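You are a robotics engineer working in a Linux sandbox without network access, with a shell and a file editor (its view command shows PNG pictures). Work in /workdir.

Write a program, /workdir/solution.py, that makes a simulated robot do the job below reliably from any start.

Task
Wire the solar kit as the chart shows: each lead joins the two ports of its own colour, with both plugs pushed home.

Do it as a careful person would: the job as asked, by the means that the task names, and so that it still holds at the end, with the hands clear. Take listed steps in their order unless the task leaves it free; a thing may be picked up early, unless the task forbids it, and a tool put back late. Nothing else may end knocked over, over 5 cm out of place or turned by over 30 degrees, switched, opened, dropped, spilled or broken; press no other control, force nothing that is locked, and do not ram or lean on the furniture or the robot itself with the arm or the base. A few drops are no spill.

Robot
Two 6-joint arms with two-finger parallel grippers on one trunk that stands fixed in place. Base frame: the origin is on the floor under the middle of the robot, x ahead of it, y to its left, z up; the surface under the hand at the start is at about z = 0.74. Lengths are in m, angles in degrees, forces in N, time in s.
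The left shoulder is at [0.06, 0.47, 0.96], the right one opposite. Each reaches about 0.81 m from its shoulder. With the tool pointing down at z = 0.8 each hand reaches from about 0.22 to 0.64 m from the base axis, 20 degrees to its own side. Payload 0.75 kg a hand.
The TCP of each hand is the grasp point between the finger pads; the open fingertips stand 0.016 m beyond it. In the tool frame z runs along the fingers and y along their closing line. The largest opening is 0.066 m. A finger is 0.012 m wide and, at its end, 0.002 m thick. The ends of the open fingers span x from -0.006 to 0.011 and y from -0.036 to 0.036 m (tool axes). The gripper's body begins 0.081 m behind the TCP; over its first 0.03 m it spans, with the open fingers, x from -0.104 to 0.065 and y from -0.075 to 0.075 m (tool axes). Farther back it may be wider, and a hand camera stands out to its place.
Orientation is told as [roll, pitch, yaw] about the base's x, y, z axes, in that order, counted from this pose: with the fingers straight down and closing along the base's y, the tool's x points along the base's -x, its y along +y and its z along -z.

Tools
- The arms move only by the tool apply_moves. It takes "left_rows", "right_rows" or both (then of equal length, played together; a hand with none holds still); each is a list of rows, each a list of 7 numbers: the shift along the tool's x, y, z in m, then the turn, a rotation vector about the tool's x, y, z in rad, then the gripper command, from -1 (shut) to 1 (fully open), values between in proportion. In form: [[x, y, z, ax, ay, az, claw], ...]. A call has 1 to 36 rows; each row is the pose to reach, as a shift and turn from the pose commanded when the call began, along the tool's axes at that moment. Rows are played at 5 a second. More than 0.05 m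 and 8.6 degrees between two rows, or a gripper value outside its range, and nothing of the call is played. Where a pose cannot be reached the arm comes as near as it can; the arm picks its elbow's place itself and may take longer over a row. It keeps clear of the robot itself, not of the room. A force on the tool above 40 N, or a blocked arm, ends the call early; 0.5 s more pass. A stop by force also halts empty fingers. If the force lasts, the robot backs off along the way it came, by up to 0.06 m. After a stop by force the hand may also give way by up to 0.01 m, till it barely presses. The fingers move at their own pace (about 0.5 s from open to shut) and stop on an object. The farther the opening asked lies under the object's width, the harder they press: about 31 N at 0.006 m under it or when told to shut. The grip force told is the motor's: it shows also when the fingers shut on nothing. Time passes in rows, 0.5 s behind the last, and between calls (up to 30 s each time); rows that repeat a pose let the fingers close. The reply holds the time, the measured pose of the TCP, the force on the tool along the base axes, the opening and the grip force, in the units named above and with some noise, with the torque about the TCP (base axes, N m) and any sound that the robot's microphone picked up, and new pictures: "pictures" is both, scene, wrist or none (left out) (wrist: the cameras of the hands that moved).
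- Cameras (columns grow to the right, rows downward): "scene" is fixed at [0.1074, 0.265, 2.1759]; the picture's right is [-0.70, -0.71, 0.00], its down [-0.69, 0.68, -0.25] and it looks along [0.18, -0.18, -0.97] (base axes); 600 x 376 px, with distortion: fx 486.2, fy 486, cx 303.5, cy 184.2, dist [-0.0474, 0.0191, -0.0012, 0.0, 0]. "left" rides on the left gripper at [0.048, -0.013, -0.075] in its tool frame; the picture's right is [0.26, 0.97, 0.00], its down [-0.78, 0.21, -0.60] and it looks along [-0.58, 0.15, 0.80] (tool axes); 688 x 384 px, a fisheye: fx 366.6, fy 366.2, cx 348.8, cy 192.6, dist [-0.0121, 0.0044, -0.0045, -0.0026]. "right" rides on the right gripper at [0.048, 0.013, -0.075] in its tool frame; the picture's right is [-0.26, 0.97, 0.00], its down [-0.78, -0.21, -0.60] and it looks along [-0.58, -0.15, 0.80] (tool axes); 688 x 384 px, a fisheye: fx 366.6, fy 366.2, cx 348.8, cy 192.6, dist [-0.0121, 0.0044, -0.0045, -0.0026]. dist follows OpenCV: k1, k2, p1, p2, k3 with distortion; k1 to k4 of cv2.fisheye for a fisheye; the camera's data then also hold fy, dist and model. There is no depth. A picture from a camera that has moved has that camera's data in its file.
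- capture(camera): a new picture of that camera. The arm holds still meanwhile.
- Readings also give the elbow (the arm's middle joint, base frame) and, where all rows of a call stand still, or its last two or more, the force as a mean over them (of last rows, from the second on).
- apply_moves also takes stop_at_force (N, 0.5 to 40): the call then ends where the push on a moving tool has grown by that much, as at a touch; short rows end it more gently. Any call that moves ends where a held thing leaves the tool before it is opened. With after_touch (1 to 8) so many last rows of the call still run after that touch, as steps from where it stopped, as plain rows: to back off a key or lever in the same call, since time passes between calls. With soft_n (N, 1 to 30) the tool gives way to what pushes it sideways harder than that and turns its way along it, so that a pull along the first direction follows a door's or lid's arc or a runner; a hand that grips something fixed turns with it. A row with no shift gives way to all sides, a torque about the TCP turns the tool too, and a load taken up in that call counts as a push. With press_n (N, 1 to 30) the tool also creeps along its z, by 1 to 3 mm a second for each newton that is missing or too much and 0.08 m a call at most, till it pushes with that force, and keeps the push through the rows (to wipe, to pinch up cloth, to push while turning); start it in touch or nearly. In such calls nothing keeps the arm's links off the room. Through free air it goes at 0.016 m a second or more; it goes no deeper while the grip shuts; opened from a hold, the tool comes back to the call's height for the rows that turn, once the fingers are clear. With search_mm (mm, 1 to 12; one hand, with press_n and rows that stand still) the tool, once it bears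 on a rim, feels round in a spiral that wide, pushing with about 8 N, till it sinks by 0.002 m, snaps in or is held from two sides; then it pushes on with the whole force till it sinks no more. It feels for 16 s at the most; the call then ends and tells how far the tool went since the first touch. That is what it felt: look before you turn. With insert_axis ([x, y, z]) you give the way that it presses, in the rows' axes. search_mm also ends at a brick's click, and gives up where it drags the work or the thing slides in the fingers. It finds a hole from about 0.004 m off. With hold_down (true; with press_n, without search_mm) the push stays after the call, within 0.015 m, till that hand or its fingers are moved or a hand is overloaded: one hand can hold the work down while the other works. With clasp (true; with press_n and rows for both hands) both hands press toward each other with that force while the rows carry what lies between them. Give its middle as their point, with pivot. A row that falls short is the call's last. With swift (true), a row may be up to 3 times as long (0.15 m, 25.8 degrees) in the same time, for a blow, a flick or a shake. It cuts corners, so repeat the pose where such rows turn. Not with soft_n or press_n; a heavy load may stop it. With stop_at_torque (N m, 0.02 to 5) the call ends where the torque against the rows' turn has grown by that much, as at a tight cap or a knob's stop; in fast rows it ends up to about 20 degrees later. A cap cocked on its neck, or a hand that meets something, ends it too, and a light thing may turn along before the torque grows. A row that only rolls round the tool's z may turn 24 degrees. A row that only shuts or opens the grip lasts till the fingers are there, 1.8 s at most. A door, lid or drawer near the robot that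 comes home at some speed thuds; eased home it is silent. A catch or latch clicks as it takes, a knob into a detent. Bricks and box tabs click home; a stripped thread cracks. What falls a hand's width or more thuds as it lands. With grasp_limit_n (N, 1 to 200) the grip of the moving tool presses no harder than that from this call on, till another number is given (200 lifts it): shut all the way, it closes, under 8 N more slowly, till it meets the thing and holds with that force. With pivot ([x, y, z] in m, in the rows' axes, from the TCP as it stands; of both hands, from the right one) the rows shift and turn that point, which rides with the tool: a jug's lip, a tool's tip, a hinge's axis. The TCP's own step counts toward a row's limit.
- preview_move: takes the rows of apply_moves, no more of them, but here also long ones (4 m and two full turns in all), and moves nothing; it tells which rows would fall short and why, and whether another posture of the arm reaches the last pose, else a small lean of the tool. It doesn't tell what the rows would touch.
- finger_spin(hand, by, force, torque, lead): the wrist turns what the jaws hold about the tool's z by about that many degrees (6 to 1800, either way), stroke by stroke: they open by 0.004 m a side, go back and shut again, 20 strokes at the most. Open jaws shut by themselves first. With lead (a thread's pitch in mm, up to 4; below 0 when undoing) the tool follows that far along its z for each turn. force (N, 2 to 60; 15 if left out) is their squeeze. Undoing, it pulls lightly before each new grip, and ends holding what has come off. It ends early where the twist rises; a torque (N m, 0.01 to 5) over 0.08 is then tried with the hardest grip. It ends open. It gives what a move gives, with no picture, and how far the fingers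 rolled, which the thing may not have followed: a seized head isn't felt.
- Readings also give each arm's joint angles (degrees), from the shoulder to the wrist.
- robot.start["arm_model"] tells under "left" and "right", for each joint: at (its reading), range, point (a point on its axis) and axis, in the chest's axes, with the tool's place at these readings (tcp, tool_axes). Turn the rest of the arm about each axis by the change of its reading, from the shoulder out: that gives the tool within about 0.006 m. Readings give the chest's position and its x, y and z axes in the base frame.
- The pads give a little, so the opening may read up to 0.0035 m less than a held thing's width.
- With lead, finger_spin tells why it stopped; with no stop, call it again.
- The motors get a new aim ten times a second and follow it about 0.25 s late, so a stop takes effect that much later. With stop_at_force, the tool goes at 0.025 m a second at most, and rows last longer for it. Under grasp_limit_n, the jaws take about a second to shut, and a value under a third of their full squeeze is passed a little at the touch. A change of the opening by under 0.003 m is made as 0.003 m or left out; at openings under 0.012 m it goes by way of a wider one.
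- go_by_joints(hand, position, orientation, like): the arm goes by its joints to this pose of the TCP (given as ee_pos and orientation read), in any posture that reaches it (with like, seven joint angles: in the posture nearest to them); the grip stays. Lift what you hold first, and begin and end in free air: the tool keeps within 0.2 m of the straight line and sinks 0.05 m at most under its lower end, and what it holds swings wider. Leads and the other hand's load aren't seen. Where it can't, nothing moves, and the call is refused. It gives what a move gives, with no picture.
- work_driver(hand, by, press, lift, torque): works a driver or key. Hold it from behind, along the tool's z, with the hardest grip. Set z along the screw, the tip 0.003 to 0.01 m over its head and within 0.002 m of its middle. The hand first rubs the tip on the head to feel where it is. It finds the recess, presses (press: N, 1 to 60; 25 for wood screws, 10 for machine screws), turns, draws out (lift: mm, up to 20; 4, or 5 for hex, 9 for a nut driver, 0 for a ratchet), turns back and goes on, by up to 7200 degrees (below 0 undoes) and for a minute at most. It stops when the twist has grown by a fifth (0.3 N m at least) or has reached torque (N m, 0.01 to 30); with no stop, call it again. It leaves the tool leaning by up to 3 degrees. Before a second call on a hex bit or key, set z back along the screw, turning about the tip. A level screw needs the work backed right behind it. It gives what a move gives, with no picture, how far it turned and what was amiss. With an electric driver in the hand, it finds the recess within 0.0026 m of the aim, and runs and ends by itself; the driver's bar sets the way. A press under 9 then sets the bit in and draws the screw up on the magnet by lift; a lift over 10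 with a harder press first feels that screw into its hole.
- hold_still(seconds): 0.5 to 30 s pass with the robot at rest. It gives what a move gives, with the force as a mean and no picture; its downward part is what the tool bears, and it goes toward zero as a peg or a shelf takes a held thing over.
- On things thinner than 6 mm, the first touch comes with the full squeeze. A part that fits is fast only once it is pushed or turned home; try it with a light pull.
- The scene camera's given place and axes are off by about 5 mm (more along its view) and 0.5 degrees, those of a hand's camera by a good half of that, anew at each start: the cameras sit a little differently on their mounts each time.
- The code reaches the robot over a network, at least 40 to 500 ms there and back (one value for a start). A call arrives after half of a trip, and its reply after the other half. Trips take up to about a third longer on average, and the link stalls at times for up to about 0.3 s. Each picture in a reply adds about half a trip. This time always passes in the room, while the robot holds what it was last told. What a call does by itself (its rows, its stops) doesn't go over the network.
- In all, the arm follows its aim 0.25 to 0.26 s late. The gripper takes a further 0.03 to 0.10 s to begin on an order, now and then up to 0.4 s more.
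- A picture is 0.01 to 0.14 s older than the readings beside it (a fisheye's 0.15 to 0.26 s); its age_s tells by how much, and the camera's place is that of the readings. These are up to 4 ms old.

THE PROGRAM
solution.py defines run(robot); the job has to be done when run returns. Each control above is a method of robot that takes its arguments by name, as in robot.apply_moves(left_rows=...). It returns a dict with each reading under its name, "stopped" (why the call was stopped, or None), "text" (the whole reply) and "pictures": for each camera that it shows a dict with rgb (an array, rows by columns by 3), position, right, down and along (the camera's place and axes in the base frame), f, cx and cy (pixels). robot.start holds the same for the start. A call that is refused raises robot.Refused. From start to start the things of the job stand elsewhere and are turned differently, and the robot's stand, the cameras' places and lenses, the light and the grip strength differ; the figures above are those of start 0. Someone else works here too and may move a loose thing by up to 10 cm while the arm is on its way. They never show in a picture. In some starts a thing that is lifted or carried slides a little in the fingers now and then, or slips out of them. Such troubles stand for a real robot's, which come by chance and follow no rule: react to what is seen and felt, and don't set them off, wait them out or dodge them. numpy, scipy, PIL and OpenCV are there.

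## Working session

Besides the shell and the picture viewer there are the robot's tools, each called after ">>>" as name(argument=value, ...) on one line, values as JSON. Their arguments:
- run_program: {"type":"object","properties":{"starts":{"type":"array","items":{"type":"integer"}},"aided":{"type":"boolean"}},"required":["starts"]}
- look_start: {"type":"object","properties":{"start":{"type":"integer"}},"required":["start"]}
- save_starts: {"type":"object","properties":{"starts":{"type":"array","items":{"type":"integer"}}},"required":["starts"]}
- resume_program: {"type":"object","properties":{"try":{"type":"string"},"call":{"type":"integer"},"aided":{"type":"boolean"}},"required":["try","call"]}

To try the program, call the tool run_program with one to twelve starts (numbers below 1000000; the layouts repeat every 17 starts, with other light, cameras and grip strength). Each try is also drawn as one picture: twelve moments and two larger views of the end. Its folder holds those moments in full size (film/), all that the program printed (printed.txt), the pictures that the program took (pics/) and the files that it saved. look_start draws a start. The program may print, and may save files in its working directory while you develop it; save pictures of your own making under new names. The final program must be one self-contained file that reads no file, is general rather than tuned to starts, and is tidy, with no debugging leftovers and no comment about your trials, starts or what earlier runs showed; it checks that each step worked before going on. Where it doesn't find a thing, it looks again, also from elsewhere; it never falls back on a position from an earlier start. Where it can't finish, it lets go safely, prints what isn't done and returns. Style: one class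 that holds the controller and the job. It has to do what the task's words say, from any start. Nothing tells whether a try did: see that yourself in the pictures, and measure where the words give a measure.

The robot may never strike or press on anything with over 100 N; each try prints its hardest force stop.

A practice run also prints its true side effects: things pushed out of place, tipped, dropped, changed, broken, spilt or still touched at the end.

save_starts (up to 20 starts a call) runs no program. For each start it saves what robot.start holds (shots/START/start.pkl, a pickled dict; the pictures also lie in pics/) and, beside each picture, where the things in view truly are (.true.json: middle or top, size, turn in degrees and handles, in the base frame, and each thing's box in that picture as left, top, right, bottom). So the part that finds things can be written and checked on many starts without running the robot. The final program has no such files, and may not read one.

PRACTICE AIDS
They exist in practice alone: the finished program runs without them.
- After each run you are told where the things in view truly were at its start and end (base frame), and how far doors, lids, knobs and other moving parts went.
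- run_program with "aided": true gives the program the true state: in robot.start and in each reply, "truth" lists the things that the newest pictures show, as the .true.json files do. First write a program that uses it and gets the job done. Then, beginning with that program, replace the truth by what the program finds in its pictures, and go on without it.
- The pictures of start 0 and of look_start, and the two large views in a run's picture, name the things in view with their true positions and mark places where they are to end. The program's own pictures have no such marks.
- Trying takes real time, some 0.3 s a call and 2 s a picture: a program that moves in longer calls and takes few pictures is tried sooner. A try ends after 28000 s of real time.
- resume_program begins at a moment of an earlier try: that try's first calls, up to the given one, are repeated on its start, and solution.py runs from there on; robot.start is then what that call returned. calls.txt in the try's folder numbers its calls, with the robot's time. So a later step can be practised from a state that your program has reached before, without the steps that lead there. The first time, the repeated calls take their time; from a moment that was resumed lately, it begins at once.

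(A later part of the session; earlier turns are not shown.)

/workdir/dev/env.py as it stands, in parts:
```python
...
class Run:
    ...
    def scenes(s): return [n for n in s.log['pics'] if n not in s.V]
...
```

```bash
cd /workdir && cut -c1-170 runs/013_start3/printed.txt | head -230
```

```text
Fri Jan  1 20:32:08 2027
 21    33 CAL 49 [535.7   0.  782. ] -0.67 yel380/4 red272/5 whi180/4 yel103/4 red67/4 whi31/3 ora-6/3 gre-42/2 blu-78/3 pur-114/3 ora-181/2 gre-261/3 blu-343/5 pur-418/4
 23    37   scan l [420.   0.] yel(437,239,-149)0.78/0.00 red(484,-78,-5)1.00/0.00 whi(479,-17,17)1.00/0.00 whi(461,41,18)1.00/0.00 blu(473,-287,26)0.88/0.13 blu(446,-233
 25    41   scan l [420. 200.] yel(440,241,25)0.97/0.00 gre(422,403,23)0.91/0.00 pur(389,55,-19)1.00/0.02 pur(406,113,-18)0.65/0.00
 27    44   scan l [420. 400.] yel(410,292,31)0.62/0.00 gre(443,347,18)0.95/0.00 gre(423,403,20)1.00/0.00 pur(406,113,-17)0.98/0.02
 29    47   scan r [ 420. -200.] red(490,-133,-1)1.00/0.00 blu(445,-234,25)1.00/0.02 blu(473,-288,24)1.00/0.00 pur(389,53,-18)1.00/0.02 pur(406,111,-17)0.96/0.00
 31    50   scan r [ 420. -400.] ora(449,-451,-19)0.98/0.00 ora(468,-394,-18)1.00/0.00
 32    50 == ADVANCE yellow 0
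 34    54   scan l [425. 266.] yel(440,240,22)0.98/0.00 yel(410,292,30)1.00/0.00 whi(471,-18,12)0.70/0.00 whi(449,38,14)0.57/0.00 gre(443,348,23)1.00/0.00 pur(389,55,-18)
 34    54 PICK left yel(440,240,22)0.98/0.00 lean 44 askew [0. 0. 0.] at -4 worth 22.0
 36            fit pick yellow 1.00 [0.2 0.5 0.1] [-0.1  0.5  2.2] true[-3.  4. -0.] yaw+1 tilt90
 40    66      set_fingers l P[438. 239. 762.] miss[-1.3 -0.4 -0.4] F[-5.  4.  6.] op 12.9 
 40    66 INSERT left yellow 103 roll 0 worth 12.0
 42            fit measure_hold yellow 0.85 [ 1.6  1.5 -0.3] [ 1.  -0.9  0.5] true[-4.  3.  1.] yaw+1 tilt90
 54    90      push 44.3(-0.8,-0.1) 27.1(-1.0,0.2) 19.0(1.3,0.6) 16.5(-0.8,0.4) 14.0(-0.2,0.4) 9.6(0.6,-1.0) F3:5.7(2.1,0.1)[7] F8:4.6(0.8,0.1)[18] F13:2.0(-0.5,-0.2)[22]
 56    93      set_fingers l P[519. 102. 797.] miss[ 0.4 -1.  -0.2] F[ 2. -1.  0.] op 24.9 
 58            fit check yellow 0.98 [0.3 0.4 0.1] [-1.6  0.1 -0.3] true[-1.  4. -0.] yaw+1 tilt89
 58    94 WIRED yellow
 59    94 == ADVANCE yellow 1
 61    99   scan l [410. 292.] yel(412,293,36)1.00/0.00 whi(446,38,12)0.55/0.00 gre(443,347,20)0.98/0.00 pur(389,55,-17)0.95/0.00 pur(423,85,-9)0.95/0.46
 61    99 PICK left yel(412,293,36)1.00/0.00 lean 44 askew [0. 0. 0.] at -4 worth 20.5
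 63            fit pick yellow 1.00 [ 0.2  0.7 -0.6] [0.9 0.8 1.5] true[-4.  2.  1.] yaw+1 tilt90
 67   110      set_fingers l P[408. 291. 762.] miss[ 0.3 -0.2 -0.3] F[-5.  5.  5.] op 12.9 
 67   110 INSERT left yellow 380 roll 10 worth 10.5
 69            fit measure_hold yellow 0.85 [ 0.6  1.4 -0.3] [ 0.4 -0.7 -0.8] true[-7.  4.  0.] yaw+1 tilt90
 82   133      push 44.9(0.6,0.5) 26.5(-1.0,0.2) 19.9(0.2,0.2) 15.8(-1.0,-0.1) 12.9(-1.1,-0.3) 9.9(0.1,-0.3) F3:6.2(1.1,1.9)[9] F8:5.7(0.5,1.3)[18] F13:5.1(0.1,0.7)[27] F
 83   135      set_fingers l P[522. 380. 803.] miss[-1.6 -1.4 -0.7] F[-7.  2.  5.] op 24.9 
 85            fit check yellow 0.80 [-0.2  0.2  0.2] [-4.4  0.  -0.5] true[-9.  5.  4.] yaw+2 tilt79
 85   137 STARTED yellow
 86   137 == ADVANCE yellow 2
 86   137 AGAIN yellow
 88            fit check yellow 0.69 [0.5 0.3 0.2] [-3.1  0.1 -0.7] true[-9.  5.  4.] yaw+2 tilt79
 88   141 STARTED yellow
 92   147      set_fingers l P[520. 379. 796.] miss[0.1 0.7 0.6] F[-8.  0.  5.] op 12.9 
 97   155      push F3:-0.6(-1.0,-0.2)[16] F8:-0.7(-1.0,-0.2)[24] F13:-1.1(-1.5,-0.5)[29] F17:-1.3(-1.5,-0.5)[36] F0:-1.4(-1.2,-0.3)[13]
 98   156      set_fingers l P[522. 379. 796.] miss[-0.8 -0.4 -0.7] F[-6.  0.  4.] op 24.9 
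100            fit check yellow 0.80 [0.6 0.4 0.3] [-3.  0. -1.] true[-8.  5.  4.] yaw+2 tilt80
100   158 WIRED yellow
101   158 == ADVANCE blue 0
103   162   scan r [ 459. -261.] whi(460,40,-157)0.88/0.00 whi(475,-19,20)0.58/0.00 ora(448,-450,-19)0.91/0.00 blu(473,-287,24)1.00/0.00 blu(446,-234,24)1.00/0.02
103   162 PICK right blu(446,-234,24)1.00/0.02 lean 44 askew [0. 0. 0.] at -4 worth 21.1
105            fit pick blue 0.93 [ 0.5  0.9 -1.8] [-1.4  1.7  0.9] 
109   175      set_fingers r P[ 443. -233.  762.] miss[-1.1 -1.1 -0. ] F[-5. -2.  7.] op 12.9 
109   175 INSERT right blue -77 roll 0 worth 12.0
111            fit measure_hold blue 0.79 [ 3.8 -0.8 -2.6] [-0.3 -1.  -0.2] 
123   199      push 45.5(-0.3,-1.0) 26.1(0.1,-0.9) 21.0(-0.3,0.6) 17.3(1.9,-0.7) 14.9(1.5,-0.7) 9.0(-0.7,-0.0) F3:4.1(-4.3,0.6)[19] F8:3.3(-2.3,0.7)[17] F13:1.7(-1.8,-0.1
125   202      set_fingers r P[518. -79. 798.] miss[-0.7  0.1  1.2] F[-2. -1.  2.] op 24.9 
127            fit check blue 0.92 [ 1.3 -0.2  0.2] [0.7 0.3 1.1] 
127   203 WIRED blue
128   203 == ADVANCE blue 1
130   208   scan r [ 473. -287.] red(479,-77,-7)0.70/0.16 whi(479,-16,19)1.00/0.00 ora(446,-447,-45)0.98/0.02 blu(506,-286,5)1.00/0.00
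130   208 PICK right blu(506,-286,5)1.00/0.00 lean 47 askew [0. 0. 0.] at -4 worth 21.6
132            fit pick blue 1.00 [ 0.6  0.8 -0.6] [0.1 0.9 1.2] 
136   220      set_fingers r P[ 503. -285.  761.] miss[-0.5 -0.6  0.7] F[-6. -2.  8.] op 12.9 
136   220 INSERT right blue -343 roll 0 worth 12.0
138            fit measure_hold blue 0.70 [ 2.3 -0.2 -1.2] [-0.1 -3.4  0. ] 
152   244      push 43.5(-1.9,0.7) 26.3(0.2,1.0) 20.3(0.2,0.0) 16.5(0.5,-0.3) 11.0(0.6,1.4) 10.5(0.7,-0.5) F3:7.3(-0.1,1.4)[9] F8:5.9(-0.4,2.2)[17] F13:4.8(-0.0,1.1)[26] 
153   245      set_fingers r P[ 511. -339.  801.] miss[-0.5 -0.6 -0.4] F[-2. -1.  4.] op 24.9 
155            fit check blue 0.62 [ 0.5 -0.1  0.1] [1.1 0.1 0.3] true[1. 7. 4.] yaw+0 tilt79
155   247 STARTED blue
156   247 == ADVANCE blue 2
156   247 AGAIN blue
158            fit check blue 0.62 [ 0.8 -0.1  0.1] [3.6 0.  0.2] 
158   250 STARTED blue
162   257      set_fingers r P[ 511. -340.  797.] miss[-0.2 -0.1 -0.3] F[-11.  -4.  10.] op 12.9 
166   263      push F3:-0.8(-0.0,0.1)[21] F8:-1.3(-0.0,0.2)[26] F13:-1.3(-0.2,0.3)[35] F0:-1.5(0.2,0.1)[20]
167   265      set_fingers r P[ 513. -339.  797.] miss[-1.  -1.1  0.4] F[-8. -3.  6.] op 24.9 
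169            fit check blue 0.55 [ 1.  0. -0.] [ 1.   0.2 -0.3] 
169   267 WIRED blue
170   267 == ADVANCE white 0
173   278   scan l [470.  12.] red(487,-78,-15)0.71/0.04 whi(479,-17,17)1.00/0.00 whi(461,41,18)1.00/0.00 pur(412,116,-71)1.00/0.00 pur(389,56,135)0.59/0.09
173   278 PICK left whi(461,41,18)1.00/0.00 lean 44 askew [0. 0. 0.] at -4 worth 22.0
175            fit pick white 1.00 [-0.5  0.4  0.1] [0.4 0.6 0. ] true[ 0.  4. -0.] yaw+1 tilt90
179   289      set_fingers l P[458.  38. 762.] miss[-1.3  1.8 -0.2] F[-7. 11.  4.] op 12.9 
179   289 INSERT left white 179 roll 0 worth 12.0
181            fit measure_hold white 0.86 [0.5 1.5 0.1] [0.9 0.6 0.2] true[-2.  4.  0.] yaw+0 tilt90
192   310      push 45.5(-0.4,-0.5) 26.5(-0.1,-0.0) 20.4(-0.5,0.4) 16.3(-0.5,0.3) 14.1(-1.7,-0.2) 9.6(0.4,0.4) F3:6.7(0.9,0.8)[8] F8:5.0(-0.1,-0.1)[15] F13:2.8(-0.3,-0.0)
194   313      set_fingers l P[519. 179. 798.] miss[-0.1 -0.6 -0. ] F[ 0. -0.  1.] op 24.9 
196            fit check white 0.87 [ 1.3  0.  -0. ] [-1.4  0.4 -0.4] true[-2.  5.  1.] yaw+1 tilt88
196   315 WIRED white
197   315 == ADVANCE white 1
199   321   scan l [479. -17.] red(478,-67,-32)0.96/0.00 red(489,-133,-9)1.00/0.00 whi(482,-19,7)1.00/0.00
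199   321 PICK right whi(482,-19,7)1.00/0.00 lean 44 askew [0. 0. 0.] at -4 worth 17.6
202            fit pick white 0.98 [-0.5  0.9  0.1] [0.5 0.9 0.2] true[ 1.  5. -0.] yaw+1 tilt90
206   337      set_fingers r P[478. -18. 761.] miss[-0.  -0.6  0.1] F[ -8. -13.   5.] op 12.9 
206   337 INSERT right white 30 roll 30 worth 7.5
208            fit measure_hold white 0.85 [ 1.7  0.2 -0.8] [ 0.5 -0.4 -0.4] true[-1.  3.  1.] yaw+1 tilt91
220   362      push 46.6(2.3,-2.1) 25.8(1.0,0.5) 19.9(-0.1,-0.3) 18.0(1.6,0.1) 13.4(-1.0,0.1) 9.9(0.4,-0.1) F3:6.5(0.5,1.2)[14] F8:5.2(0.2,0.1)[19] F13:3.0(0.1,-0.1)[27] 
222   364      set_fingers r P[516.  26. 796.] miss[-0.6 -0.9  0.4] F[ -9. -13.   6.] op 24.9 
224            fit check white 0.80 [-0.1  0.   0.1] [0.4 0.3 1.5] true[-0.  4. -0.] yaw+2 tilt91
224   366 WIRED white
225   366 == ADVANCE red 0
227   370   scan r [ 483. -100.] red(429,-76,-31)1.00/0.00 red(462,-45,-50)1.00/0.00
227   370 PICK left red(462,-45,-50)1.00/0.00 lean 40 askew [0. 0. 0.] at -4 worth 21.4
230            fit pick red 0.89 [ 1.8  0.1 -0.4] [-0.4  0.4  1.6] true[-1.  5.  3.] yaw+2 tilt83
234   385      set_fingers l P[460. -44. 762.] miss[ 0.2  0.4 -0.7] F[-8. 12.  5.] op 12.9 
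234   385 INSERT left red 271 roll 0 worth 12.0
236            fit measure_hold red 0.88 [2.2 1.8 0.3] [-0.   6.8  0.8] true[-6.  3.  1.] yaw+1 tilt83
247   407      push 46.1(-1.5,-2.0) 25.1(0.5,1.5) 19.7(1.0,0.3) 16.4(0.9,-0.4) 13.4(0.6,-0.4) 11.0(-1.3,0.4) F3:5.5(1.4,3.1)[9] F8:5.2(0.8,2.4)[20] F13:5.2(0.1,1.9)[27] F
249            fit measure_hold red 0.86 [0.5 0.8 0.3] [0.4 0.  0.4] true[-7.  4.  2.] yaw+0 tilt88
262   428      push 73.5(0.3,-7.2) 46.8(-0.6,5.6) 26.1(-0.3,2.0) 20.0(0.7,-0.9) 15.3(0.9,-1.4) 13.3(-0.4,-0.3) 9.4(-0.4,-0.3) F3:4.9(0.8,2.1)[7] F8:3.5(0.8,1.1)[19] F13:2
263   430      set_fingers l P[516. 270. 798.] miss[-0.1  1.2 -0.9] F[-7.  5.  5.] op 24.9 
265            fit check red 0.95 [-1.2  0.7  0.1] [-2.   0.5 -0.5] true[-5.  5.  1.] yaw+1 tilt87
265   432 STARTED red
266   432 == ADVANCE red 1
266   432 AGAIN red
268            fit check red 0.95 [-0.4  0.3  0.1] [-2.2  0.4 -0.7] true[-6.  5.  1.] yaw+1 tilt87
268   435 STARTED red
272   441      set_fingers l P[518. 271. 797.] miss[-0.   0.9 -0.5] F[-7.  2.  7.] op 12.9 
277   449      push F3:0.1(-1.0,0.0)[17] F8:-0.6(-1.1,0.2)[20] F13:-1.5(-1.4,0.0)[23] F17:-2.4(-1.8,-0.0)[28]['heard: snap'] F0:-2.7(-1.2,0.1)[10]
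279   451      set_fingers l P[521. 270. 797.] miss[-0.6 -0.5 -0.2] F[-5.  3.  4.] op 24.9 
281            fit check red 0.93 [1.  0.5 0.2] [-1.   0.6 -0.9] true[-4.  5.  1.] yaw+2 tilt87
281   453 WIRED red
282   453 == ADVANCE red 2
285   462   scan r [429. -76.] red(427,-37,-62)1.00/0.00 pur(412,115,-73)1.00/0.00 pur(388,55,-49)0.89/0.67
285   462 PICK left red(427,-37,-62)1.00/0.00 lean 35 askew [0. 0. 0.] at -4 worth 20.6
288            fit pick red 1.00 [ 2.1  1.4 -1.3] [2.3 1.3 0.9] true[-1.  6.  2.] yaw-1 tilt90
292   476      set_fingers l P[430. -35. 762.] miss[-2.   0.6 -0.8] F[-9.  9.  5.] op 12.9 
292   476 INSERT left red 66 roll 0 worth 12.0
294            fit measure_hold red 0.93 [ 2.1  2.  -1.7] [0.9 2.5 1.4] true[-3.  4.  2.] yaw-0 tilt87
305   500      push 46.6(-0.4,0.4) 24.4(0.8,0.2) 20.8(-3.0,0.7) 15.9(-0.1,-0.3) 14.9(-1.2,-0.2) 10.7(-0.5,0.3) F3:5.6(5.5,0.3)[12] F8:5.4(4.2,0.6)[24] F13:5.2(3.8,0.4)[32
307            fit measure_hold red 0.89 [-0.2  0.3  0.3] [ 0.4  0.5 -0.2] true[-3.  3.  1.] yaw+1 tilt89
318   520      push 73.0(4.2,-11.9) 46.8(-1.1,7.2) 26.0(-2.1,4.8) 18.4(-0.4,1.8) 17.2(-0.7,1.1) 13.6(-0.5,1.3) 10.4(-1.1,0.5) F3:5.6(1.9,2.2)[18] F8:5.3(1.1,1.8)[21] F13:
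320            fit measure_hold red 0.92 [-0.3  0.  -0.1] [0.3 0.4 0.4] true[-4.  4.  1.] yaw+0 tilt90
332   542      push 73.4(3.8,-12.5) 47.7(-1.2,4.2) 25.1(-3.2,8.0) 19.5(-0.7,0.9) 16.1(-1.5,1.2) 13.0(-1.0,0.4) 9.8(-0.5,-0.4) F3:4.9(1.8,1.2)[14] F8:4.4(1.3,0.6)[25] F13:
334   544      set_fingers l P[519.  66. 800.] miss[ 0.3 -0.7  0.1] F[-2.  4. -1.] op 24.9 
336            fit check red 0.95 [0.9 0.8 0.2] [-0.7  0.2 -1.1] true[-1.  5.  1.] yaw+1 tilt87
336   546 WIRED red
337   546 == ADVANCE orange 0
339   549   scan r [ 457. -420.] ora(445,-445,-47)1.00/0.00 ora(467,-389,-56)1.00/0.00
339   549 PICK right ora(467,-389,-56)1.00/0.00 lean 44 askew [0. 0. 0.] at -4 worth 22.0
341            fit pick orange 0.98 [ 1.8 -0.5  0.1] [-0.  -0.1 -1.4] true[5. 6. 0.] yaw+2 tilt90
345   561      set_fingers r P[ 466. -382.  763.] miss[ 0.  -4.9 -1.4] F[-8. -1.  9.] op 12.9 
345   561 INSERT right orange -181 roll 0 worth 12.0
348            fit measure_hold orange 0.94 [ 5.6  0.3 -0. ] [-0.8 -0.5 -0.9] true[2. 5. 1.] yaw+2 tilt90
360   588      push 45.0(-0.4,-0.3) 27.2(0.7,0.3) 20.6(0.0,-1.1) 17.1(1.0,0.2) 13.0(0.2,0.5) 10.3(0.5,0.3) F3:6.4(-1.2,1.5)[13] F8:5.5(-0.9,0.9)[18] F13:3.0(-0.7,0.6)[21]
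362   590      set_fingers r P[ 506. -180.  801.] miss[-1.4 -1.8 -0.8] F[-2. -1.  5.] op 24.9 
364            fit check orange 0.92 [1.6 0.2 0. ] [4.  0.4 0.8] true[1. 5. 1.] yaw-0 tilt86
364   592 WIRED orange
365   592 == ADVANCE orange 1
367   597   scan r [ 445. -445.] ora(441,-438,-57)1.00/0.02
367   597 PICK right ora(441,-438,-57)1.00/0.02 lean 44 askew [0. 0. 0.] at -4 worth 20.5
369            fit pick orange 0.97 [ 3.1 -0.7 -0.4] [-1.   0.2 -1.2] true[6. 7. 1.] yaw+2 tilt90
373   609      set_fingers r P[ 439. -437.  761.] miss[ 0.4 -0.5  0.2] F[-7. -2.  8.] op 12.9 
373   609 INSERT right orange -6 roll 10 worth 10.5
375            fit measure_hold orange 0.81 [ 1.2  0.1 -0.2] [ 0.1 -1.2 -0.2] true[-2.  4.  1.] yaw+1 tilt91
386   634      push 43.7(-0.2,-1.0) 26.5(0.3,-0.6) 20.4(0.1,-0.6) 17.3(0.0,-0.8) 14.9(0.0,-0.4) 9.9(0.1,0.2) F3:5.2(-1.5,2.2)[19] F8:4.0(-0.4,1.0)[23] F13:0.8(-0.1,0.3)[2
388   636      set_fingers r P[517.  -7. 797.] miss[-1.  -1.4 -0.1] F[-2. -4.  3.] op 24.9 
390            fit check orange 0.97 [ 0.2 -0.1  0.2] [-0.2  0.3  2. ] true[ 0.  5. -0.] yaw+1 tilt90
390   638 WIRED orange
391   638 == ADVANCE purple 0
394   646   scan l [400.  85.] pur(388,55,-48)1.00/0.02 pur(412,115,-72)1.00/0.00
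397   655   scan r [390. -60.] 
397   655 PICK left pur(388,55,-48)1.00/0.02 lean 44 askew [0. 0. 0.] at -4 worth 9.5
400            fit pick purple 0.98 [ 2.2  0.7 -1. ] [ 0.8  0.7 -0.4] 
404   671      set_fingers l P[389.  57. 762.] miss[-1.2 -0.2 -0.7] F[-4.  6.  6.] op 12.9 
404   671 LAY left [380. -75.] -20
407            fit measure_hold purple 0.79 [ 0.2  1.4 -0.8] [ 1.4 -2.4 -0.1] 
410   684      set_fingers l P[378. -76. 765.] miss[-0.8  0.7 -0.7] F[ 1. -6. -0.] op 24.9 
412   686 == ADVANCE purple 1
415   694   scan r [380. -75.] pur(363,-62,-61)1.00/0.00
418   701   scan l [412. 115.] pur(364,-61,-62)0.98/0.02 pur(432,121,-58)1.00/0.18
418   701 PICK right pur(363,-62,-61)1.00/0.00 lean 44 askew [0. 0. 9.] at -4 worth 13.0
421            fit pick purple 0.96 [ 3.2  1.  -0.9] [ 0.8  0.2 -0.5] 
425   716      set_fingers r P[362. -61. 764.] miss[ 0.9 -0.5 -2.2] F[ 6. 16. -1.] op 12.9 
427   728 TOW right -514 [ 416.2 -513.2  847. ] -0
427   728 INSERT right purple -417 roll -10 worth 10.5
429            fit measure_hold purple 0.80 [ 2.7 -0.  -1.3] [-0.4 -1.  -0.2] 
442   754      push 43.9(0.4,-0.3) 26.2(-0.7,1.0) 19.5(-0.3,0.0) 15.6(0.2,-0.2) 13.7(-0.3,0.1) 10.5(0.6,-1.3) F3:6.3(-0.9,1.3)[10] F8:5.2(-0.6,0.9)[22] F13:4.3(-0.5,0.7)[
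443   756      set_fingers r P[ 507. -413.  803.] miss[0.3 0.2 0. ] F[-7. -2.  4.] op 24.9 
445            fit check purple 0.66 [ 0.   0.4 -0. ] [4.7 0.1 0. ] 
445   758 STARTED purple
446   758 == ADVANCE purple 2
446   758 AGAIN purple
448            fit check purple 0.50 [1.3 0.1 0.1] [4.6 0.3 0.2] 
448   762 STARTED purple
452   768      set_fingers r P[ 511. -414.  796.] miss[-1.  -0.2  0.4] F[-8. -0.  8.] op 12.9 
456   774      push F3:-1.5(0.3,-0.3)[23] F8:-1.9(0.4,-0.5)[29] F13:-2.1(0.2,-0.4)[35] F0:-3.3(0.7,-0.6)[13]
457   776      set_fingers r P[ 513. -414.  795.] miss[-1.1 -0.2  0.3] F[-7. -2.  4.] op 24.9 
459            fit check purple 0.66 [-0.2  0.8 -0.1] [ 3.2  0.2 -0.1] 
459   778 WIRED purple
460   778 == ADVANCE purple 3
462   783   scan r [ 427. -119.] 
464   786   scan r [ 420. -160.] 
466   789   scan r [420.   0.] pur(313,-132,42)0.98/0.00
468   792   scan r [ 313. -132.] pur(313,-134,41)1.00/0.02
468   792 PICK right pur(313,-134,41)1.00/0.02 lean 26 askew [ 0.  0. -9.] at -4 worth 11.5
470            fit pick purple 1.00 [ 1.7 -0.1 -1.1] [-0.4  1.8 -0.8] 
474   803      set_fingers r P[ 311. -135.  761.] miss[-0.3 -0.4  0.2] F[-3. -5.  5.] op 12.9 
474   803 INSERT right purple -114 roll 0 worth 12.0
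476            fit measure_hold purple 0.81 [ 1.8  0.3 -1.8] [-0.6  0.8 -0.1] 
488   826      push 44.5(-0.1,-1.5) 26.7(1.7,0.8) 20.6(0.2,-0.3) 16.4(0.2,-0.4) 13.9(0.8,-0.2) 10.4(-1.2,-0.2) F3:6.6(-1.3,0.7)[18] F8:6.1(-1.0,0.5)[24] F13:6.0(-1.2,0.5)
490            fit measure_hold purple 0.87 [ 0.7 -0.2 -0.6] [ 0.  -0.4 -0.5] 
501   847      push 74.2(-3.3,-11.7) 45.0(2.2,10.6) 26.0(1.9,1.0) 19.7(1.1,-0.8) 18.2(0.4,-0.7) 13.1(1.0,-0.1) 10.2(0.2,-0.1) F3:6.2(-2.5,1.3)[19] F8:5.4(-1.0,-0.1)[18] F
502   848      set_fingers r P[ 507. -115.  797.] miss[-0.9 -0.2  1.8] F[3. 3. 1.] op 24.9 
504            fit check purple 0.84 [-6.1  0.8 -0.1] [2.5 0.1 0.6] 
504   850 STARTED purple
505   850 == ADVANCE purple 4
505   850 AGAIN purple
507            fit check purple 0.91 [-6.8  0.6 -0.1] [ 2.4 -0.   0.3] 
507   853 STARTED purple
511   859      set_fingers r P[ 505. -114.  796.] miss[0.9 0.3 0.7] F[-11. -10.   4.] op 12.9 
517   870      push F3:6.5(-0.0,-0.2)[18] F8:6.1(-0.3,-0.3)[27] F13:4.4(-1.1,-0.1)[21] F17:3.5(-1.1,-0.2)[33] F21:0.6(-1.1,0.1)[32]['heard: snap'] F0:-0.0(-0.1,-0.7)[4]
519   872      set_fingers r P[ 513. -113.  795.] miss[-1.8 -1.5  0.8] F[1. 2. 2.] op 24.9 
521            fit check purple 0.78 [ 0.   0.2 -0. ] [ 0.5  0.1 -0.1] 
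521   874 WIRED purple
522   874 == ADVANCE green 0
524   877   scan l [433. 375.] gre(443,347,18)1.00/0.00 gre(422,403,21)1.00/0.00
526   881   scan r [390. -45.] 
526   881 PICK left gre(443,347,18)1.00/0.00 lean 44 askew [0. 0. 0.] at -4 worth 10.0
529            fit pick green 1.00 [ 2.5  0.2 -1.5] [0.2 0.8 1.2] true[-7.  3.  2.] yaw+1 tilt90
533   897      set_fingers l P[442. 347. 762.] miss[-0.5 -0.9 -0.6] F[-5.  2.  5.] op 12.9 
535   904 TOW left -200 [ 341.5 -195.6  841.3] -60
535   904 LAY left [ 340. -105.] -40
539            fit measure_hold green 0.81 [-0.5  1.5 -1. ] [0.6 0.6 0.4] true[-1.  5.  1.] yaw+1 tilt89
542   923      set_fingers l P[ 337. -103.  763.] miss[-0.4 -0.7  1. ] F[-0.  1.  1.] op 24.9 
544   925 == ADVANCE green 1
547   933   scan r [ 340. -105.] gre(339,-101,-53)0.95/0.02
550   940   scan l [393. 191.] gre(364,225,43)1.00/0.12 gre(339,-100,-51)0.67/0.02
550   940 PICK right gre(339,-101,-53)0.95/0.02 lean 44 askew [0. 0. 0.] at -4 worth 22.0
553            fit pick green 1.00 [ 4.1 -0.4 -0.6] [-4.8  7.3  0.3] true[-0.  7.  3.] yaw+1 tilt82
557   955      set_fingers r P[ 339. -101.  762.] miss[-0.1 -0.2 -0.8] F[-2. -8.  5.] op 12.9 
558   960 TOW right -442 [ 376.9 -440.9  848.8] 0
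558   960 INSERT right green -261 roll 0 worth 12.0
560            fit measure_hold green 0.87 [ 1.6 -0.8 -0.7] [ 0.4  6.1 -2.5] true[-0.  6.  2.] yaw+3 tilt82
574   984      push 44.3(1.5,-1.0) 25.6(-0.3,2.1) 19.7(-0.1,1.2) 17.2(0.6,-0.0) 14.0(-0.3,0.1) 10.5(-0.4,-0.5) F3:4.8(-3.2,1.8)[6] F8:3.0(-2.1,1.2)[22] F13:2.4(-2.3,0.5)[
575   986      set_fingers r P[ 511. -260.  799.] miss[-0.6 -1.2 -0.8] F[-2.  0.  3.] op 24.9 
577            fit check green 0.81 [-0.9 -0.2  0.2] [1.1 0.2 1.2] true[3. 5. 1.] yaw+2 tilt87
577   988 STARTED green
578   988 == ADVANCE green 2
```

View /workdir/runs/013_start3/film.png

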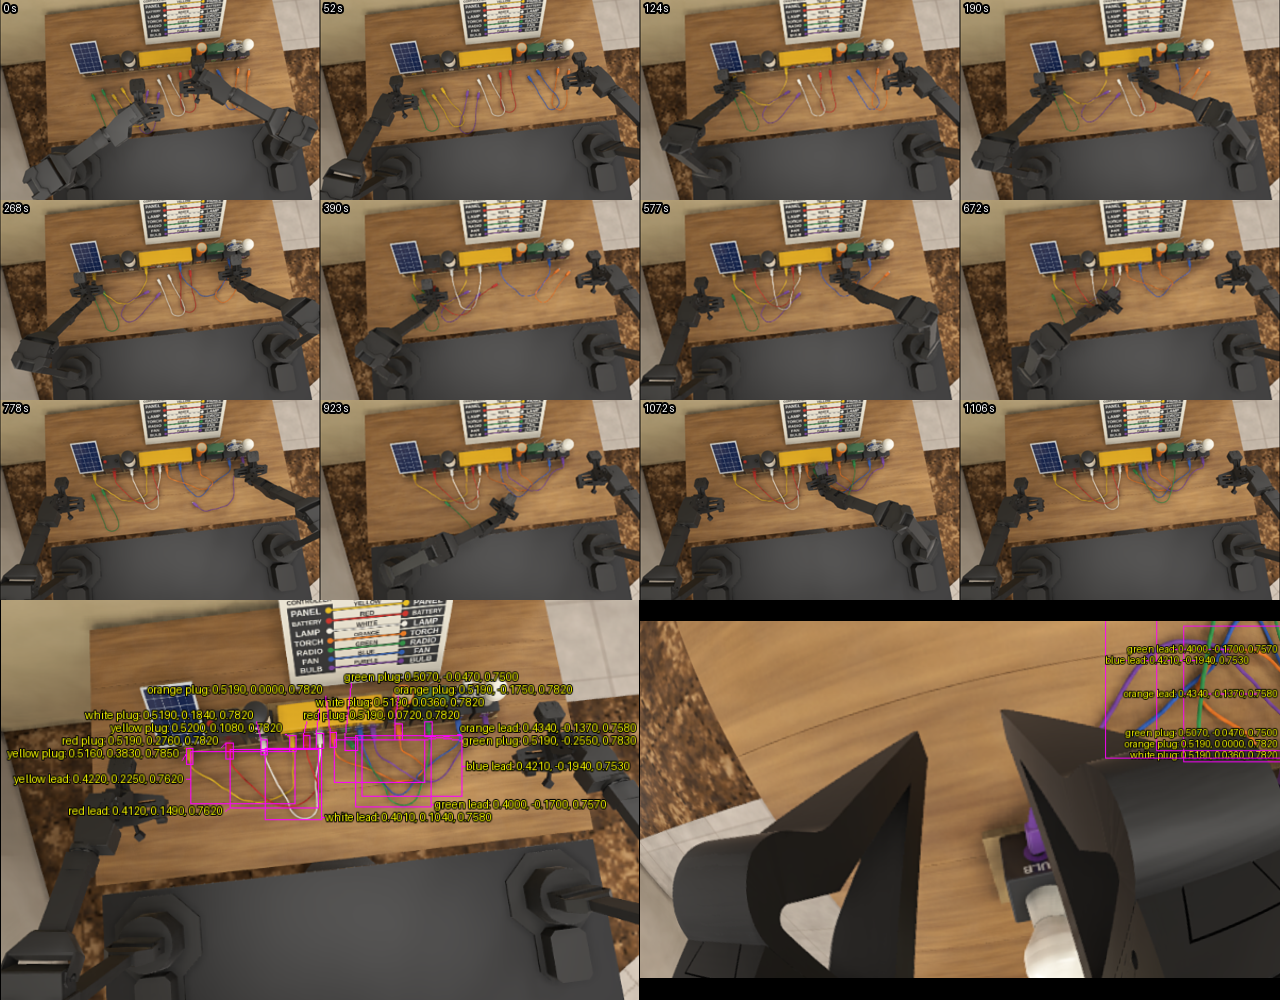

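```bash
cd /workdir && grep -h " push " runs/013_start*/printed.txt | sed -E 's/^ *([0-9]+) +[0-9]+ +push .* ([0-9.]+\([^)]*\)) F3/\1 \2 F3/' | cut -c1-250
```

```text
54 10.3(-0.2,-0.1) F3:7.0(0.4,1.4)[11] F8:5.8(0.5,0.8)[20] F13:3.8(0.6,0.4)[22] F17:2.1(0.5,0.3)[31] F21:-1.1(0.6,1.0)[31]['heard: snap'] F0:-1.6(0.6,0.8)[11]
80 9.8(-0.1,0.4) F3:5.2(1.6,0.8)[8] F8:3.7(0.3,0.2)[18] F13:1.1(0.4,0.1)[16] F17:-3.0(0.5,0.2)[22]['heard: snap'] F0:-3.1(0.3,-0.2)[14]
108 10.3(0.9,-0.4) F3:4.6(-3.7,0.8)[13] F8:4.0(-2.0,0.8)[20] F13:2.5(-1.1,-0.0)[21] F17:-1.5(-1.2,0.3)[25] F21:-4.3(-1.0,0.5)[28]['heard: snap'] F0:-4.2(-0.3,0.3)[10]
136 10.8(0.1,-1.2) F3:6.2(-0.8,1.7)[7] F8:3.9(-1.4,2.0)[22] F13:2.2(-0.9,0.4)[26] F17:-1.5(-0.4,0.5)[25] F21:-3.1(-0.5,0.5)[39] F24:-3.7(-0.5,0.6)[4]['stopped in row 2 (right hand): force 40 N '] F0:-3.8(-0.5,0.5)[19]
150   209      push F3:0.2(-0.6,0.1)[19] F8:-1.0(-0.4,-0.0)[19] F13:-2.5(-0.5,-0.1)[20]['heard: snap'] F0:-2.7(-0.4,-0.2)[12]
177 9.2(-0.1,1.0) F3:6.5(1.4,1.3)[10] F8:6.1(1.1,1.1)[21] F13:3.4(0.7,0.8)[20] F17:-0.4(0.6,1.5)[24]['heard: snap'] F0:-0.7(0.5,1.3)[12]
221 10.5(-0.1,-0.1) F3:6.3(2.2,0.3)[20] F8:5.5(1.0,0.7)[23] F13:3.3(0.6,-0.0)[17] F17:1.5(0.5,0.0)[34] F21:-1.4(0.5,-0.3)[13]['heard: snap', 'stopped in row 3 (left hand): force 40 N '] F0:-1.2(0.7,-0.3)[10]
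252 10.5(-1.0,-0.2) F3:6.2(0.8,2.2)[10] F8:5.5(0.3,1.8)[20] F13:4.8(0.1,1.0)[23] F17:1.4(0.1,2.0)[26] F21:0.2(-0.2,2.4)[34] F24:-0.1(-0.2,2.4)[1]['stopped in row 2 (left hand): force 40 N '] F0:-0.1(-0.3,2.3)[11]
267   392      push F3:-0.0(-0.6,-0.1)[16] F8:-0.3(-0.4,-0.1)[22] F13:-1.6(-0.3,0.1)[26] F17:-2.5(-0.2,0.3)[30]['heard: snap'] F0:-3.7(-0.2,-0.0)[11]
294 11.0(-0.3,-0.6) F3:5.7(1.2,1.3)[15] F8:4.9(0.2,1.2)[19] F13:4.1(-0.0,0.3)[32] F17:1.3(-0.2,0.1)[30] F21:-1.7(-0.3,0.2)[34]['heard: snap'] F0:-1.7(-0.5,-0.2)[18]
493 23.3(5.4,-7.8) F3:23.1(5.7,-8.1)[38] F8:23.5(6.4,-10.4)[14]['stopped in row 2 (right hand): force 40 N '] F0:22.9(6.1,-10.9)[5]
543 10.2(-0.0,0.4) F3:5.2(-2.2,1.9)[16] F8:3.7(-1.0,0.5)[24] F13:0.6(-0.7,-0.6)[20] F17:-2.7(-0.8,0.3)[25] F21:-4.7(-1.0,0.3)[37]['heard: snap'] F0:-4.6(-0.5,0.2)[5]
54 9.6(0.6,-1.0) F3:5.7(2.1,0.1)[7] F8:4.6(0.8,0.1)[18] F13:2.0(-0.5,-0.2)[22] F17:-1.4(-0.4,-0.5)[24] F21:-3.2(-0.6,-0.5)[31]['heard: snap'] F0:-2.9(0.4,-0.3)[15]
82 9.9(0.1,-0.3) F3:6.2(1.1,1.9)[9] F8:5.7(0.5,1.3)[18] F13:5.1(0.1,0.7)[27] F17:4.7(-0.3,0.7)[31] F21:0.5(-0.6,3.6)[31] F24:-1.2(-0.2,4.9)[5]['stopped in row 3 (left hand): force 40 N '] F0:-1.2(-0.2,4.8)[13]
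 97   155      push F3:-0.6(-1.0,-0.2)[16] F8:-0.7(-1.0,-0.2)[24] F13:-1.1(-1.5,-0.5)[29] F17:-1.3(-1.5,-0.5)[36] F0:-1.4(-1.2,-0.3)[13]
123 9.0(-0.7,-0.0) F3:4.1(-4.3,0.6)[19] F8:3.3(-2.3,0.7)[17] F13:1.7(-1.8,-0.1)[26] F17:-1.4(-2.1,-0.3)[27] F21:-5.0(-2.0,0.0)[31]['heard: snap'] F0:-5.1(-1.0,-0.6)[5]
152 10.5(0.7,-0.5) F3:7.3(-0.1,1.4)[9] F8:5.9(-0.4,2.2)[17] F13:4.8(-0.0,1.1)[26] F17:4.6(-0.4,0.8)[31] F21:1.4(-1.0,2.2)[31] F24:-0.8(-0.9,3.6)[36] F27:-0.9(-0.0,3.3)[3]['stopped in row 2 (right hand): force 40 N '] F0:-0.9(0.1,3.3)[8]
166   263      push F3:-0.8(-0.0,0.1)[21] F8:-1.3(-0.0,0.2)[26] F13:-1.3(-0.2,0.3)[35] F0:-1.5(0.2,0.1)[20]
192 9.6(0.4,0.4) F3:6.7(0.9,0.8)[8] F8:5.0(-0.1,-0.1)[15] F13:2.8(-0.3,-0.0)[18] F17:-1.3(-0.4,1.0)[24]['heard: snap'] F0:-1.5(0.2,1.0)[11]
220 9.9(0.4,-0.1) F3:6.5(0.5,1.2)[14] F8:5.2(0.2,0.1)[19] F13:3.0(0.1,-0.1)[27] F17:0.7(-0.1,0.4)[31] F21:-1.9(0.2,0.4)[31]['heard: snap'] F0:-2.3(0.7,-0.6)[16]
247 11.0(-1.3,0.4) F3:5.5(1.4,3.1)[9] F8:5.2(0.8,2.4)[20] F13:5.2(0.1,1.9)[27] F17:5.0(-0.1,1.7)[36] F0:4.6(-0.2,1.3)[4]
262 9.4(-0.4,-0.3) F3:4.9(0.8,2.1)[7] F8:3.5(0.8,1.1)[19] F13:2.3(0.9,0.7)[24] F17:-0.4(1.1,1.3)[26] F21:-2.1(1.2,1.8)[36] F24:-2.3(1.7,1.6)[5]['stopped in row 2 (left hand): force 40 N '] F0:-2.2(1.7,1.7)[9]
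277   449      push F3:0.1(-1.0,0.0)[17] F8:-0.6(-1.1,0.2)[20] F13:-1.5(-1.4,0.0)[23] F17:-2.4(-1.8,-0.0)[28]['heard: snap'] F0:-2.7(-1.2,0.1)[10]
305 10.7(-0.5,0.3) F3:5.6(5.5,0.3)[12] F8:5.4(4.2,0.6)[24] F13:5.2(3.8,0.4)[32] F17:5.4(3.7,0.5)[36] F0:5.5(2.9,0.5)[4]
318 10.4(-1.1,0.5) F3:5.6(1.9,2.2)[18] F8:5.3(1.1,1.8)[21] F13:5.2(0.7,1.7)[31] F17:5.3(0.4,1.7)[37] F0:5.3(0.7,1.2)[14]
332 9.8(-0.5,-0.4) F3:4.9(1.8,1.2)[14] F8:4.4(1.3,0.6)[25] F13:3.8(1.0,-0.0)[29] F17:-0.4(1.0,-0.0)[26] F21:-4.7(0.6,0.9)[33]['heard: snap'] F0:-4.6(1.7,1.1)[17]
360 10.3(0.5,0.3) F3:6.4(-1.2,1.5)[13] F8:5.5(-0.9,0.9)[18] F13:3.0(-0.7,0.6)[21] F17:0.7(-0.6,1.2)[28] F21:-2.0(-1.0,1.7)[34]['heard: snap'] F0:-2.4(0.1,1.4)[9]
386 9.9(0.1,0.2) F3:5.2(-1.5,2.2)[19] F8:4.0(-0.4,1.0)[23] F13:0.8(-0.1,0.3)[26] F17:-2.6(-0.6,0.6)[26]['heard: snap'] F0:-2.5(0.2,-0.3)[14]
442 10.5(0.6,-1.3) F3:6.3(-0.9,1.3)[10] F8:5.2(-0.6,0.9)[22] F13:4.3(-0.5,0.7)[23] F17:1.4(0.1,2.4)[26] F21:-0.6(-0.1,3.4)[37] F24:-1.1(0.3,3.5)[5]['stopped in row 2 (right hand): force 40 N '] F0:-0.9(0.3,3.6)[8]
456   774      push F3:-1.5(0.3,-0.3)[23] F8:-1.9(0.4,-0.5)[29] F13:-2.1(0.2,-0.4)[35] F0:-3.3(0.7,-0.6)[13]
488 10.4(-1.2,-0.2) F3:6.6(-1.3,0.7)[18] F8:6.1(-1.0,0.5)[24] F13:6.0(-1.2,0.5)[26] F17:5.8(-1.4,0.5)[30] F21:5.7(-1.6,0.6)[38] F0:5.2(-0.0,-1.3)[3]
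501 10.2(0.2,-0.1) F3:6.2(-2.5,1.3)[19] F8:5.4(-1.0,-0.1)[18] F13:4.9(-1.2,-0.5)[28] F17:4.7(-1.3,-0.2)[36] F0:4.5(0.1,-1.5)[4]
517   870      push F3:6.5(-0.0,-0.2)[18] F8:6.1(-0.3,-0.3)[27] F13:4.4(-1.1,-0.1)[21] F17:3.5(-1.1,-0.2)[33] F21:0.6(-1.1,0.1)[32]['heard: snap'] F0:-0.0(-0.1,-0.7)[4]
574 10.5(-0.4,-0.5) F3:4.8(-3.2,1.8)[6] F8:3.0(-2.1,1.2)[22] F13:2.4(-2.3,0.5)[27] F17:0.1(-1.8,0.5)[24] F21:-1.5(-1.8,0.4)[30] F24:-1.9(-1.9,0.6)[36] F27:-2.5(-1.2,0.4)[2]['stopped in row 2 (right hand): force 40 N '] F0:-2.4(-1.3,0.4)[6]
589  1005      push F3:0.9(0.1,-0.0)[20] F8:0.6(-0.2,-0.0)[23] F13:-0.4(-0.4,0.1)[27] F17:-1.3(-0.4,-0.0)[31]['heard: snap'] F0:-1.7(0.3,-0.4)[8]
616 9.5(-0.3,0.7) F3:5.1(-4.0,2.0)[19] F8:4.9(-4.4,2.1)[19] F13:4.8(-4.3,1.8)[35] F0:5.1(-2.5,1.2)[8]
```

```bash
cd /workdir && awk '$1>=178' runs/013_start11/printed.txt | grep -v -E "set_fingers|fit (pick|measure_hold|check)| push " | cut -c1-150 | awk '!/scan/ || (++c%3==0) || /ora/' | head -120
```

```text
Fri Jan  1 20:32:08 2027
181   254 WIRED white
182   254 == ADVANCE white 1
185   262 PICK left whi(502,-69,-27)1.00/0.12 lean 47 askew [0. 0. 0.] at -4 worth 16.4
192   276 INSERT left white 32 roll 0 worth 12.0
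193   277      travel l P[474. -61. 777.] miss[-40.5  94.1  19. ] F[-4.  6.  0.] op 12.7 ['stopped in row 5 (left hand): force 40 N ']
the left hand was stopped on its way
197   283 == ADVANCE white 2
200   290 PICK left whi(447,-76,-40)0.98/0.37 lean 44 askew [0. 0. 0.] at -4 worth 22.0
207   304 INSERT left white 32 roll 0 worth 12.0
225   328 WIRED white
226   328 == ADVANCE red 0
229   335   scan r [409. -87.] red(373,-92,-85)1.00/0.00 red(444,-78,-61)1.00/0.00 pur(400,80,-41)1.00/0.21
229   335 PICK left red(444,-78,-61)1.00/0.00 lean 40 askew [0. 0. 0.] at -4 worth 21.4
237   354 TOW left 469 [422.3 462.3 850.7] 30
237   354 INSERT left red 274 roll 0 worth 12.0
255   377 STARTED red
256   377 == ADVANCE red 1
256   377 AGAIN red
258   379 STARTED red
271   395 WIRED red
272   395 == ADVANCE red 2
274   399 PICK left red(420,111,-10)0.82/0.50 lean 44 askew [0. 0. 0.] at -4 worth 22.0
280   409 INSERT left red 69 roll 0 worth 12.0
298   433 WIRED red
299   433 == ADVANCE orange 0
303   437   scan r [ 420. -480.] 
310   448   scan r [420.   0.] gre(434,308,-142)0.60/0.00 pur(403,79,-39)0.95/0.02
317   460   scan l [420. 480.] gre(405,372,25)0.59/0.00
323   467   scan r [ 320. -160.] 
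330   481   scan l [320. 320.] gre(437,312,35)0.98/0.00 gre(404,372,27)1.00/0.00
no loose orange plug was found
333   483 == ADVANCE orange 1
337   487   scan r [ 420. -480.] 
343   495   scan r [420.   0.] gre(435,311,37)0.69/0.00 pur(403,79,-39)1.00/0.02
350   507   scan l [420. 480.] gre(404,372,26)0.61/0.00
356   514   scan r [ 320. -160.] 
363   528   scan l [320. 320.] gre(437,312,35)0.96/0.00 gre(403,372,27)1.00/0.00
no loose orange plug was found
366   530 == ADVANCE orange 2
370   534   scan r [ 420. -480.] 
372   537   scan r [ 420. -320.] ora(472,-396,-56)0.87/0.02
376   542   scan r [ 420. -160.] pur(443,75,-65)1.00/0.00 pur(403,79,-40)1.00/0.02
383   554   scan l [420. 320.] gre(437,312,36)1.00/0.00 gre(403,372,27)1.00/0.00 pur(404,80,-38)0.76/0.39
389   561   scan r [ 320. -320.] 
396   575   scan l [320. 160.] gre(437,314,38)1.00/0.00
no loose orange plug was found
401   580 == ADVANCE orange 3
403   582   scan r [ 463. -427.] 
405   584   scan r [ 420. -480.] ora(440,-427,108)0.57/0.01
407   588 PICK right ora(440,-427,108)0.57/0.01 lean -44 askew [0. 0. 0.] at -4 worth 7.0
413   598 LAY right [ 340. -165.] -40
421   614 == ADVANCE orange 4
423   620   scan r [ 340. -165.] 
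429   628   scan r [420.   0.] gre(424,297,-131)0.57/0.02 pur(403,79,-39)0.95/0.02
435   637   scan l [420. 320.] gre(437,313,36)0.95/0.00 gre(403,372,27)1.00/0.00 pur(404,80,-38)0.75/0.40
441   646   scan r [ 320. -320.] 
447   658   scan l [320. 160.] gre(437,314,38)1.00/0.00
no loose orange plug was found
452   663 == ADVANCE orange 5
454   666   scan r [ 340. -165.] 
458   670   scan r [ 420. -320.] ora(462,-368,105)0.58/0.00
460   674   scan r [ 390. -180.] pur(403,79,-40)1.00/0.02
460   674 PICK right ora(462,-368,105)0.58/0.00 lean -44 askew [0. 0. 0.] at -4 worth 7.0
466   684 LAY right [ 360. -135.] -40
474   700 == ADVANCE orange 6
476   706   scan r [ 360. -135.] ora(376,-144,130)0.80/0.03
476   706 PICK right ora(376,-144,130)0.80/0.03 lean 40 askew [0. 0. 0.] at -4 worth 19.9
482   718 INSERT right orange -3 roll 10 worth 10.5
the orange plug sits badly in the fingers
499   745 == ADVANCE purple 0
502   752   scan l [422.  77.] ora(446,-0,20)0.59/0.38 gre(426,304,-131)0.74/0.00 pur(402,80,-39)1.00/0.00
505   760   scan r [390. -60.] ora(436,-14,-2)0.98/0.17 ora(456,2,-10)0.84/0.37
505   760 PICK left pur(402,80,-39)1.00/0.00 lean 44 askew [0. 0. 0.] at -4 worth 10.0
512   774 LAY left [ 360. -135.] -40
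520   786 == ADVANCE purple 1
523   793 PICK right pur(345,-112,-81)1.00/0.02 lean 35 askew [0. 0. 0.] at -4 worth 20.6
529   804 INSERT right purple -111 roll 0 worth 12.0
547   829 WIRED purple
548   829 == ADVANCE purple 2
553   839   scan l [464.  90.] ora(435,-14,-1)0.83/0.14 gre(435,309,40)1.00/0.01 pur(464,88,-57)0.98/0.06
555   842   scan l [390. -37.] ora(435,-14,-2)0.94/0.17 ora(455,3,170)0.80/0.31
555   842 PICK left pur(464,88,-57)0.98/0.06 lean 44 askew [0. 0. 0.] at -4 worth 7.5
561   854 LAY left [ 360. -120.] -40
563   858      travel l P[463. 108. 806.] miss[-106.7 -224.9   -3.6] F[-0. -1.  2.] op 13.3 ['stopped in row 10 (left hand): force 40 N ']
the left hand was stopped on its way
567   868 == ADVANCE purple 3
571   877   scan l [390. -45.] ora(436,-13,-1)0.98/0.16 ora(456,3,170)0.75/0.33
571   877 PICK left pur(453,104,-53)0.67/0.41 lean 44 askew [0. 0. 0.] at -4 worth 7.9
the purple plug is not where it was
574   884 == ADVANCE purple 4
Traceback (most recent call last):
  File "solution.py", line 1218, in run
    try: globals().get('experiment',SolarKitWiring.run)(w)
         ~~~~~~~~~~~~~~~~~~~~~~~~~~~~~~~~~~~~~~~~~~~~~~^^^
  File "solution.py", line 1103, in run
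    self.wire(colour)
    ~~~~~~~~~^^^^^^^^
  File "solution.py", line 1085, in wire
    self.advance(colour, attempt)
    ~~~~~~~~~~~~^^^^^^^^^^^^^^^^^
  File "solution.py", line 1137, in g
    if before: before(w,*a,**k)
               ~~~~~~^^^^^^^^^^
  File "solution.py", line 1209, in _checkpoint
    if w._steps-1.5*sum(p.home for p in w.ports)>_PATIENCE: raise _Abort()
                                                            ^^^^^^^^^^^^^^
<run_path>._Abort
574   884 CAL 52 [533.4   0.  782.2] -0.26 yel382/4 red274/5 whi182/1 yel105/4 red69/5 whi32/4 ora-3/4 gre-40/2 blu-76/4 pur-111/2 ora-179/3 gre-259/5
Fri Jan  1 20:52:50 2027 cpu 47 wired 9
```

```bash
cd /workdir && cat dev/lib.py && cat > dev/t.py <<'E'
exec(open('/workdir/dev/env.py').read())
R=Run('013_start11'); print(R.scenes())
E
python dev/t.py
```

```text
import pickle, json, numpy as np, cv2, os
def load(i): return pickle.load(open(f'/workdir/shots/{i}/start.pkl','rb'))
def loadpic(path):
    p=json.load(open(path.replace('.png','.json')))
    p['rgb']=cv2.imread(path)[...,::-1].copy()
    return p
class Cam:
    def __init__(s,p):
        s.p=np.array(p['position'],float); R=np.array([p['right'],p['down'],p['along']],float).T
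        u,_,vt=np.linalg.svd(R); s.R=u@vt
        s.K=np.array([[p['f'],0,p['cx']],[0,p.get('fy',p['f']),p['cy']],[0,0,1]]); s.d=np.array(p['dist'],float); s.fish=p['model']=='fisheye'; s.rgb=p['rgb']
    def projc(s,c):
        c=np.asarray(c,float)
        if s.fish:
            r=np.hypot(c[...,0],c[...,1])+1e-12; t=np.arctan2(r,c[...,2]); t2=t*t
            k=t*(1+t2*(s.d[0]+t2*(s.d[1]+t2*(s.d[2]+t2*s.d[3]))))/r
            x,y=c[...,0]*k,c[...,1]*k
        else:
            a,b=c[...,0]/c[...,2],c[...,1]/c[...,2]; r2=a*a+b*b; k1,k2,p1,p2,k3=s.d
            k=1+r2*(k1+r2*(k2+r2*k3)); x=a*k+2*p1*a*b+p2*(r2+2*a*a); y=b*k+p1*(r2+2*b*b)+2*p2*a*b
        return np.stack([s.K[0,0]*x+s.K[0,2],s.K[1,1]*y+s.K[1,2]],-1)
    def proj(s,P): return s.projc((np.asarray(P,float)-s.p)@s.R)
    def rayc(s,uv):
        uv=np.asarray(uv,float); sh=uv.shape[:-1]; q=uv.reshape(-1,1,2)
        if s.fish:
            x=(q[:,0,0]-s.K[0,2])/s.K[0,0]; y=(q[:,0,1]-s.K[1,2])/s.K[1,1]; rd=np.hypot(x,y)+1e-12; t=rd.copy()
            for _ in range(8):
                t2=t*t; t=rd/(1+t2*(s.d[0]+t2*(s.d[1]+t2*(s.d[2]+t2*s.d[3]))))
            v=np.stack([x/rd*np.sin(t),y/rd*np.sin(t),np.cos(t)],-1)
        else:
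            n=cv2.undistortPoints(q,s.K,s.d)[:,0]; v=np.c_[n,np.ones(len(n))]; v/=np.linalg.norm(v,axis=1)[:,None]
        return v.reshape(sh+(3,))
    def ray(s,uv): return s.rayc(uv)@s.R.T
    def onz(s,uv,z):
        r=s.ray(uv); return s.p+r*((z-s.p[2])/r[...,2])[...,None]
    def ortho(s,z=0.747,x=(0.15,0.75),y=(-0.6,0.6),res=0.001):
        X,Y=np.meshgrid(np.arange(x[1],x[0],-res),np.arange(y[1],y[0],-res),indexing='ij')
        uv=s.proj(np.stack([X,Y,np.full_like(X,z)],-1)).astype(np.float32)
        return cv2.remap(s.rgb,uv[...,0],uv[...,1],cv2.INTER_CUBIC)
def save(name,img): cv2.imwrite('/workdir/dev/'+name,np.ascontiguousarray(img[...,::-1]))
def grid(L,n):
    L=list(L)
    while len(L)%n: L.append(np.zeros_like(L[0]))
    return np.vstack([np.hstack(L[i:i+n]) for i in range(0,len(L),n)])
[32, 59, 85, 113, 140, 155, 182, 197, 226, 256, 272, 299, 333, 366, 401, 421, 452, 474, 499, 520, 548, 567, 574, 575]
```

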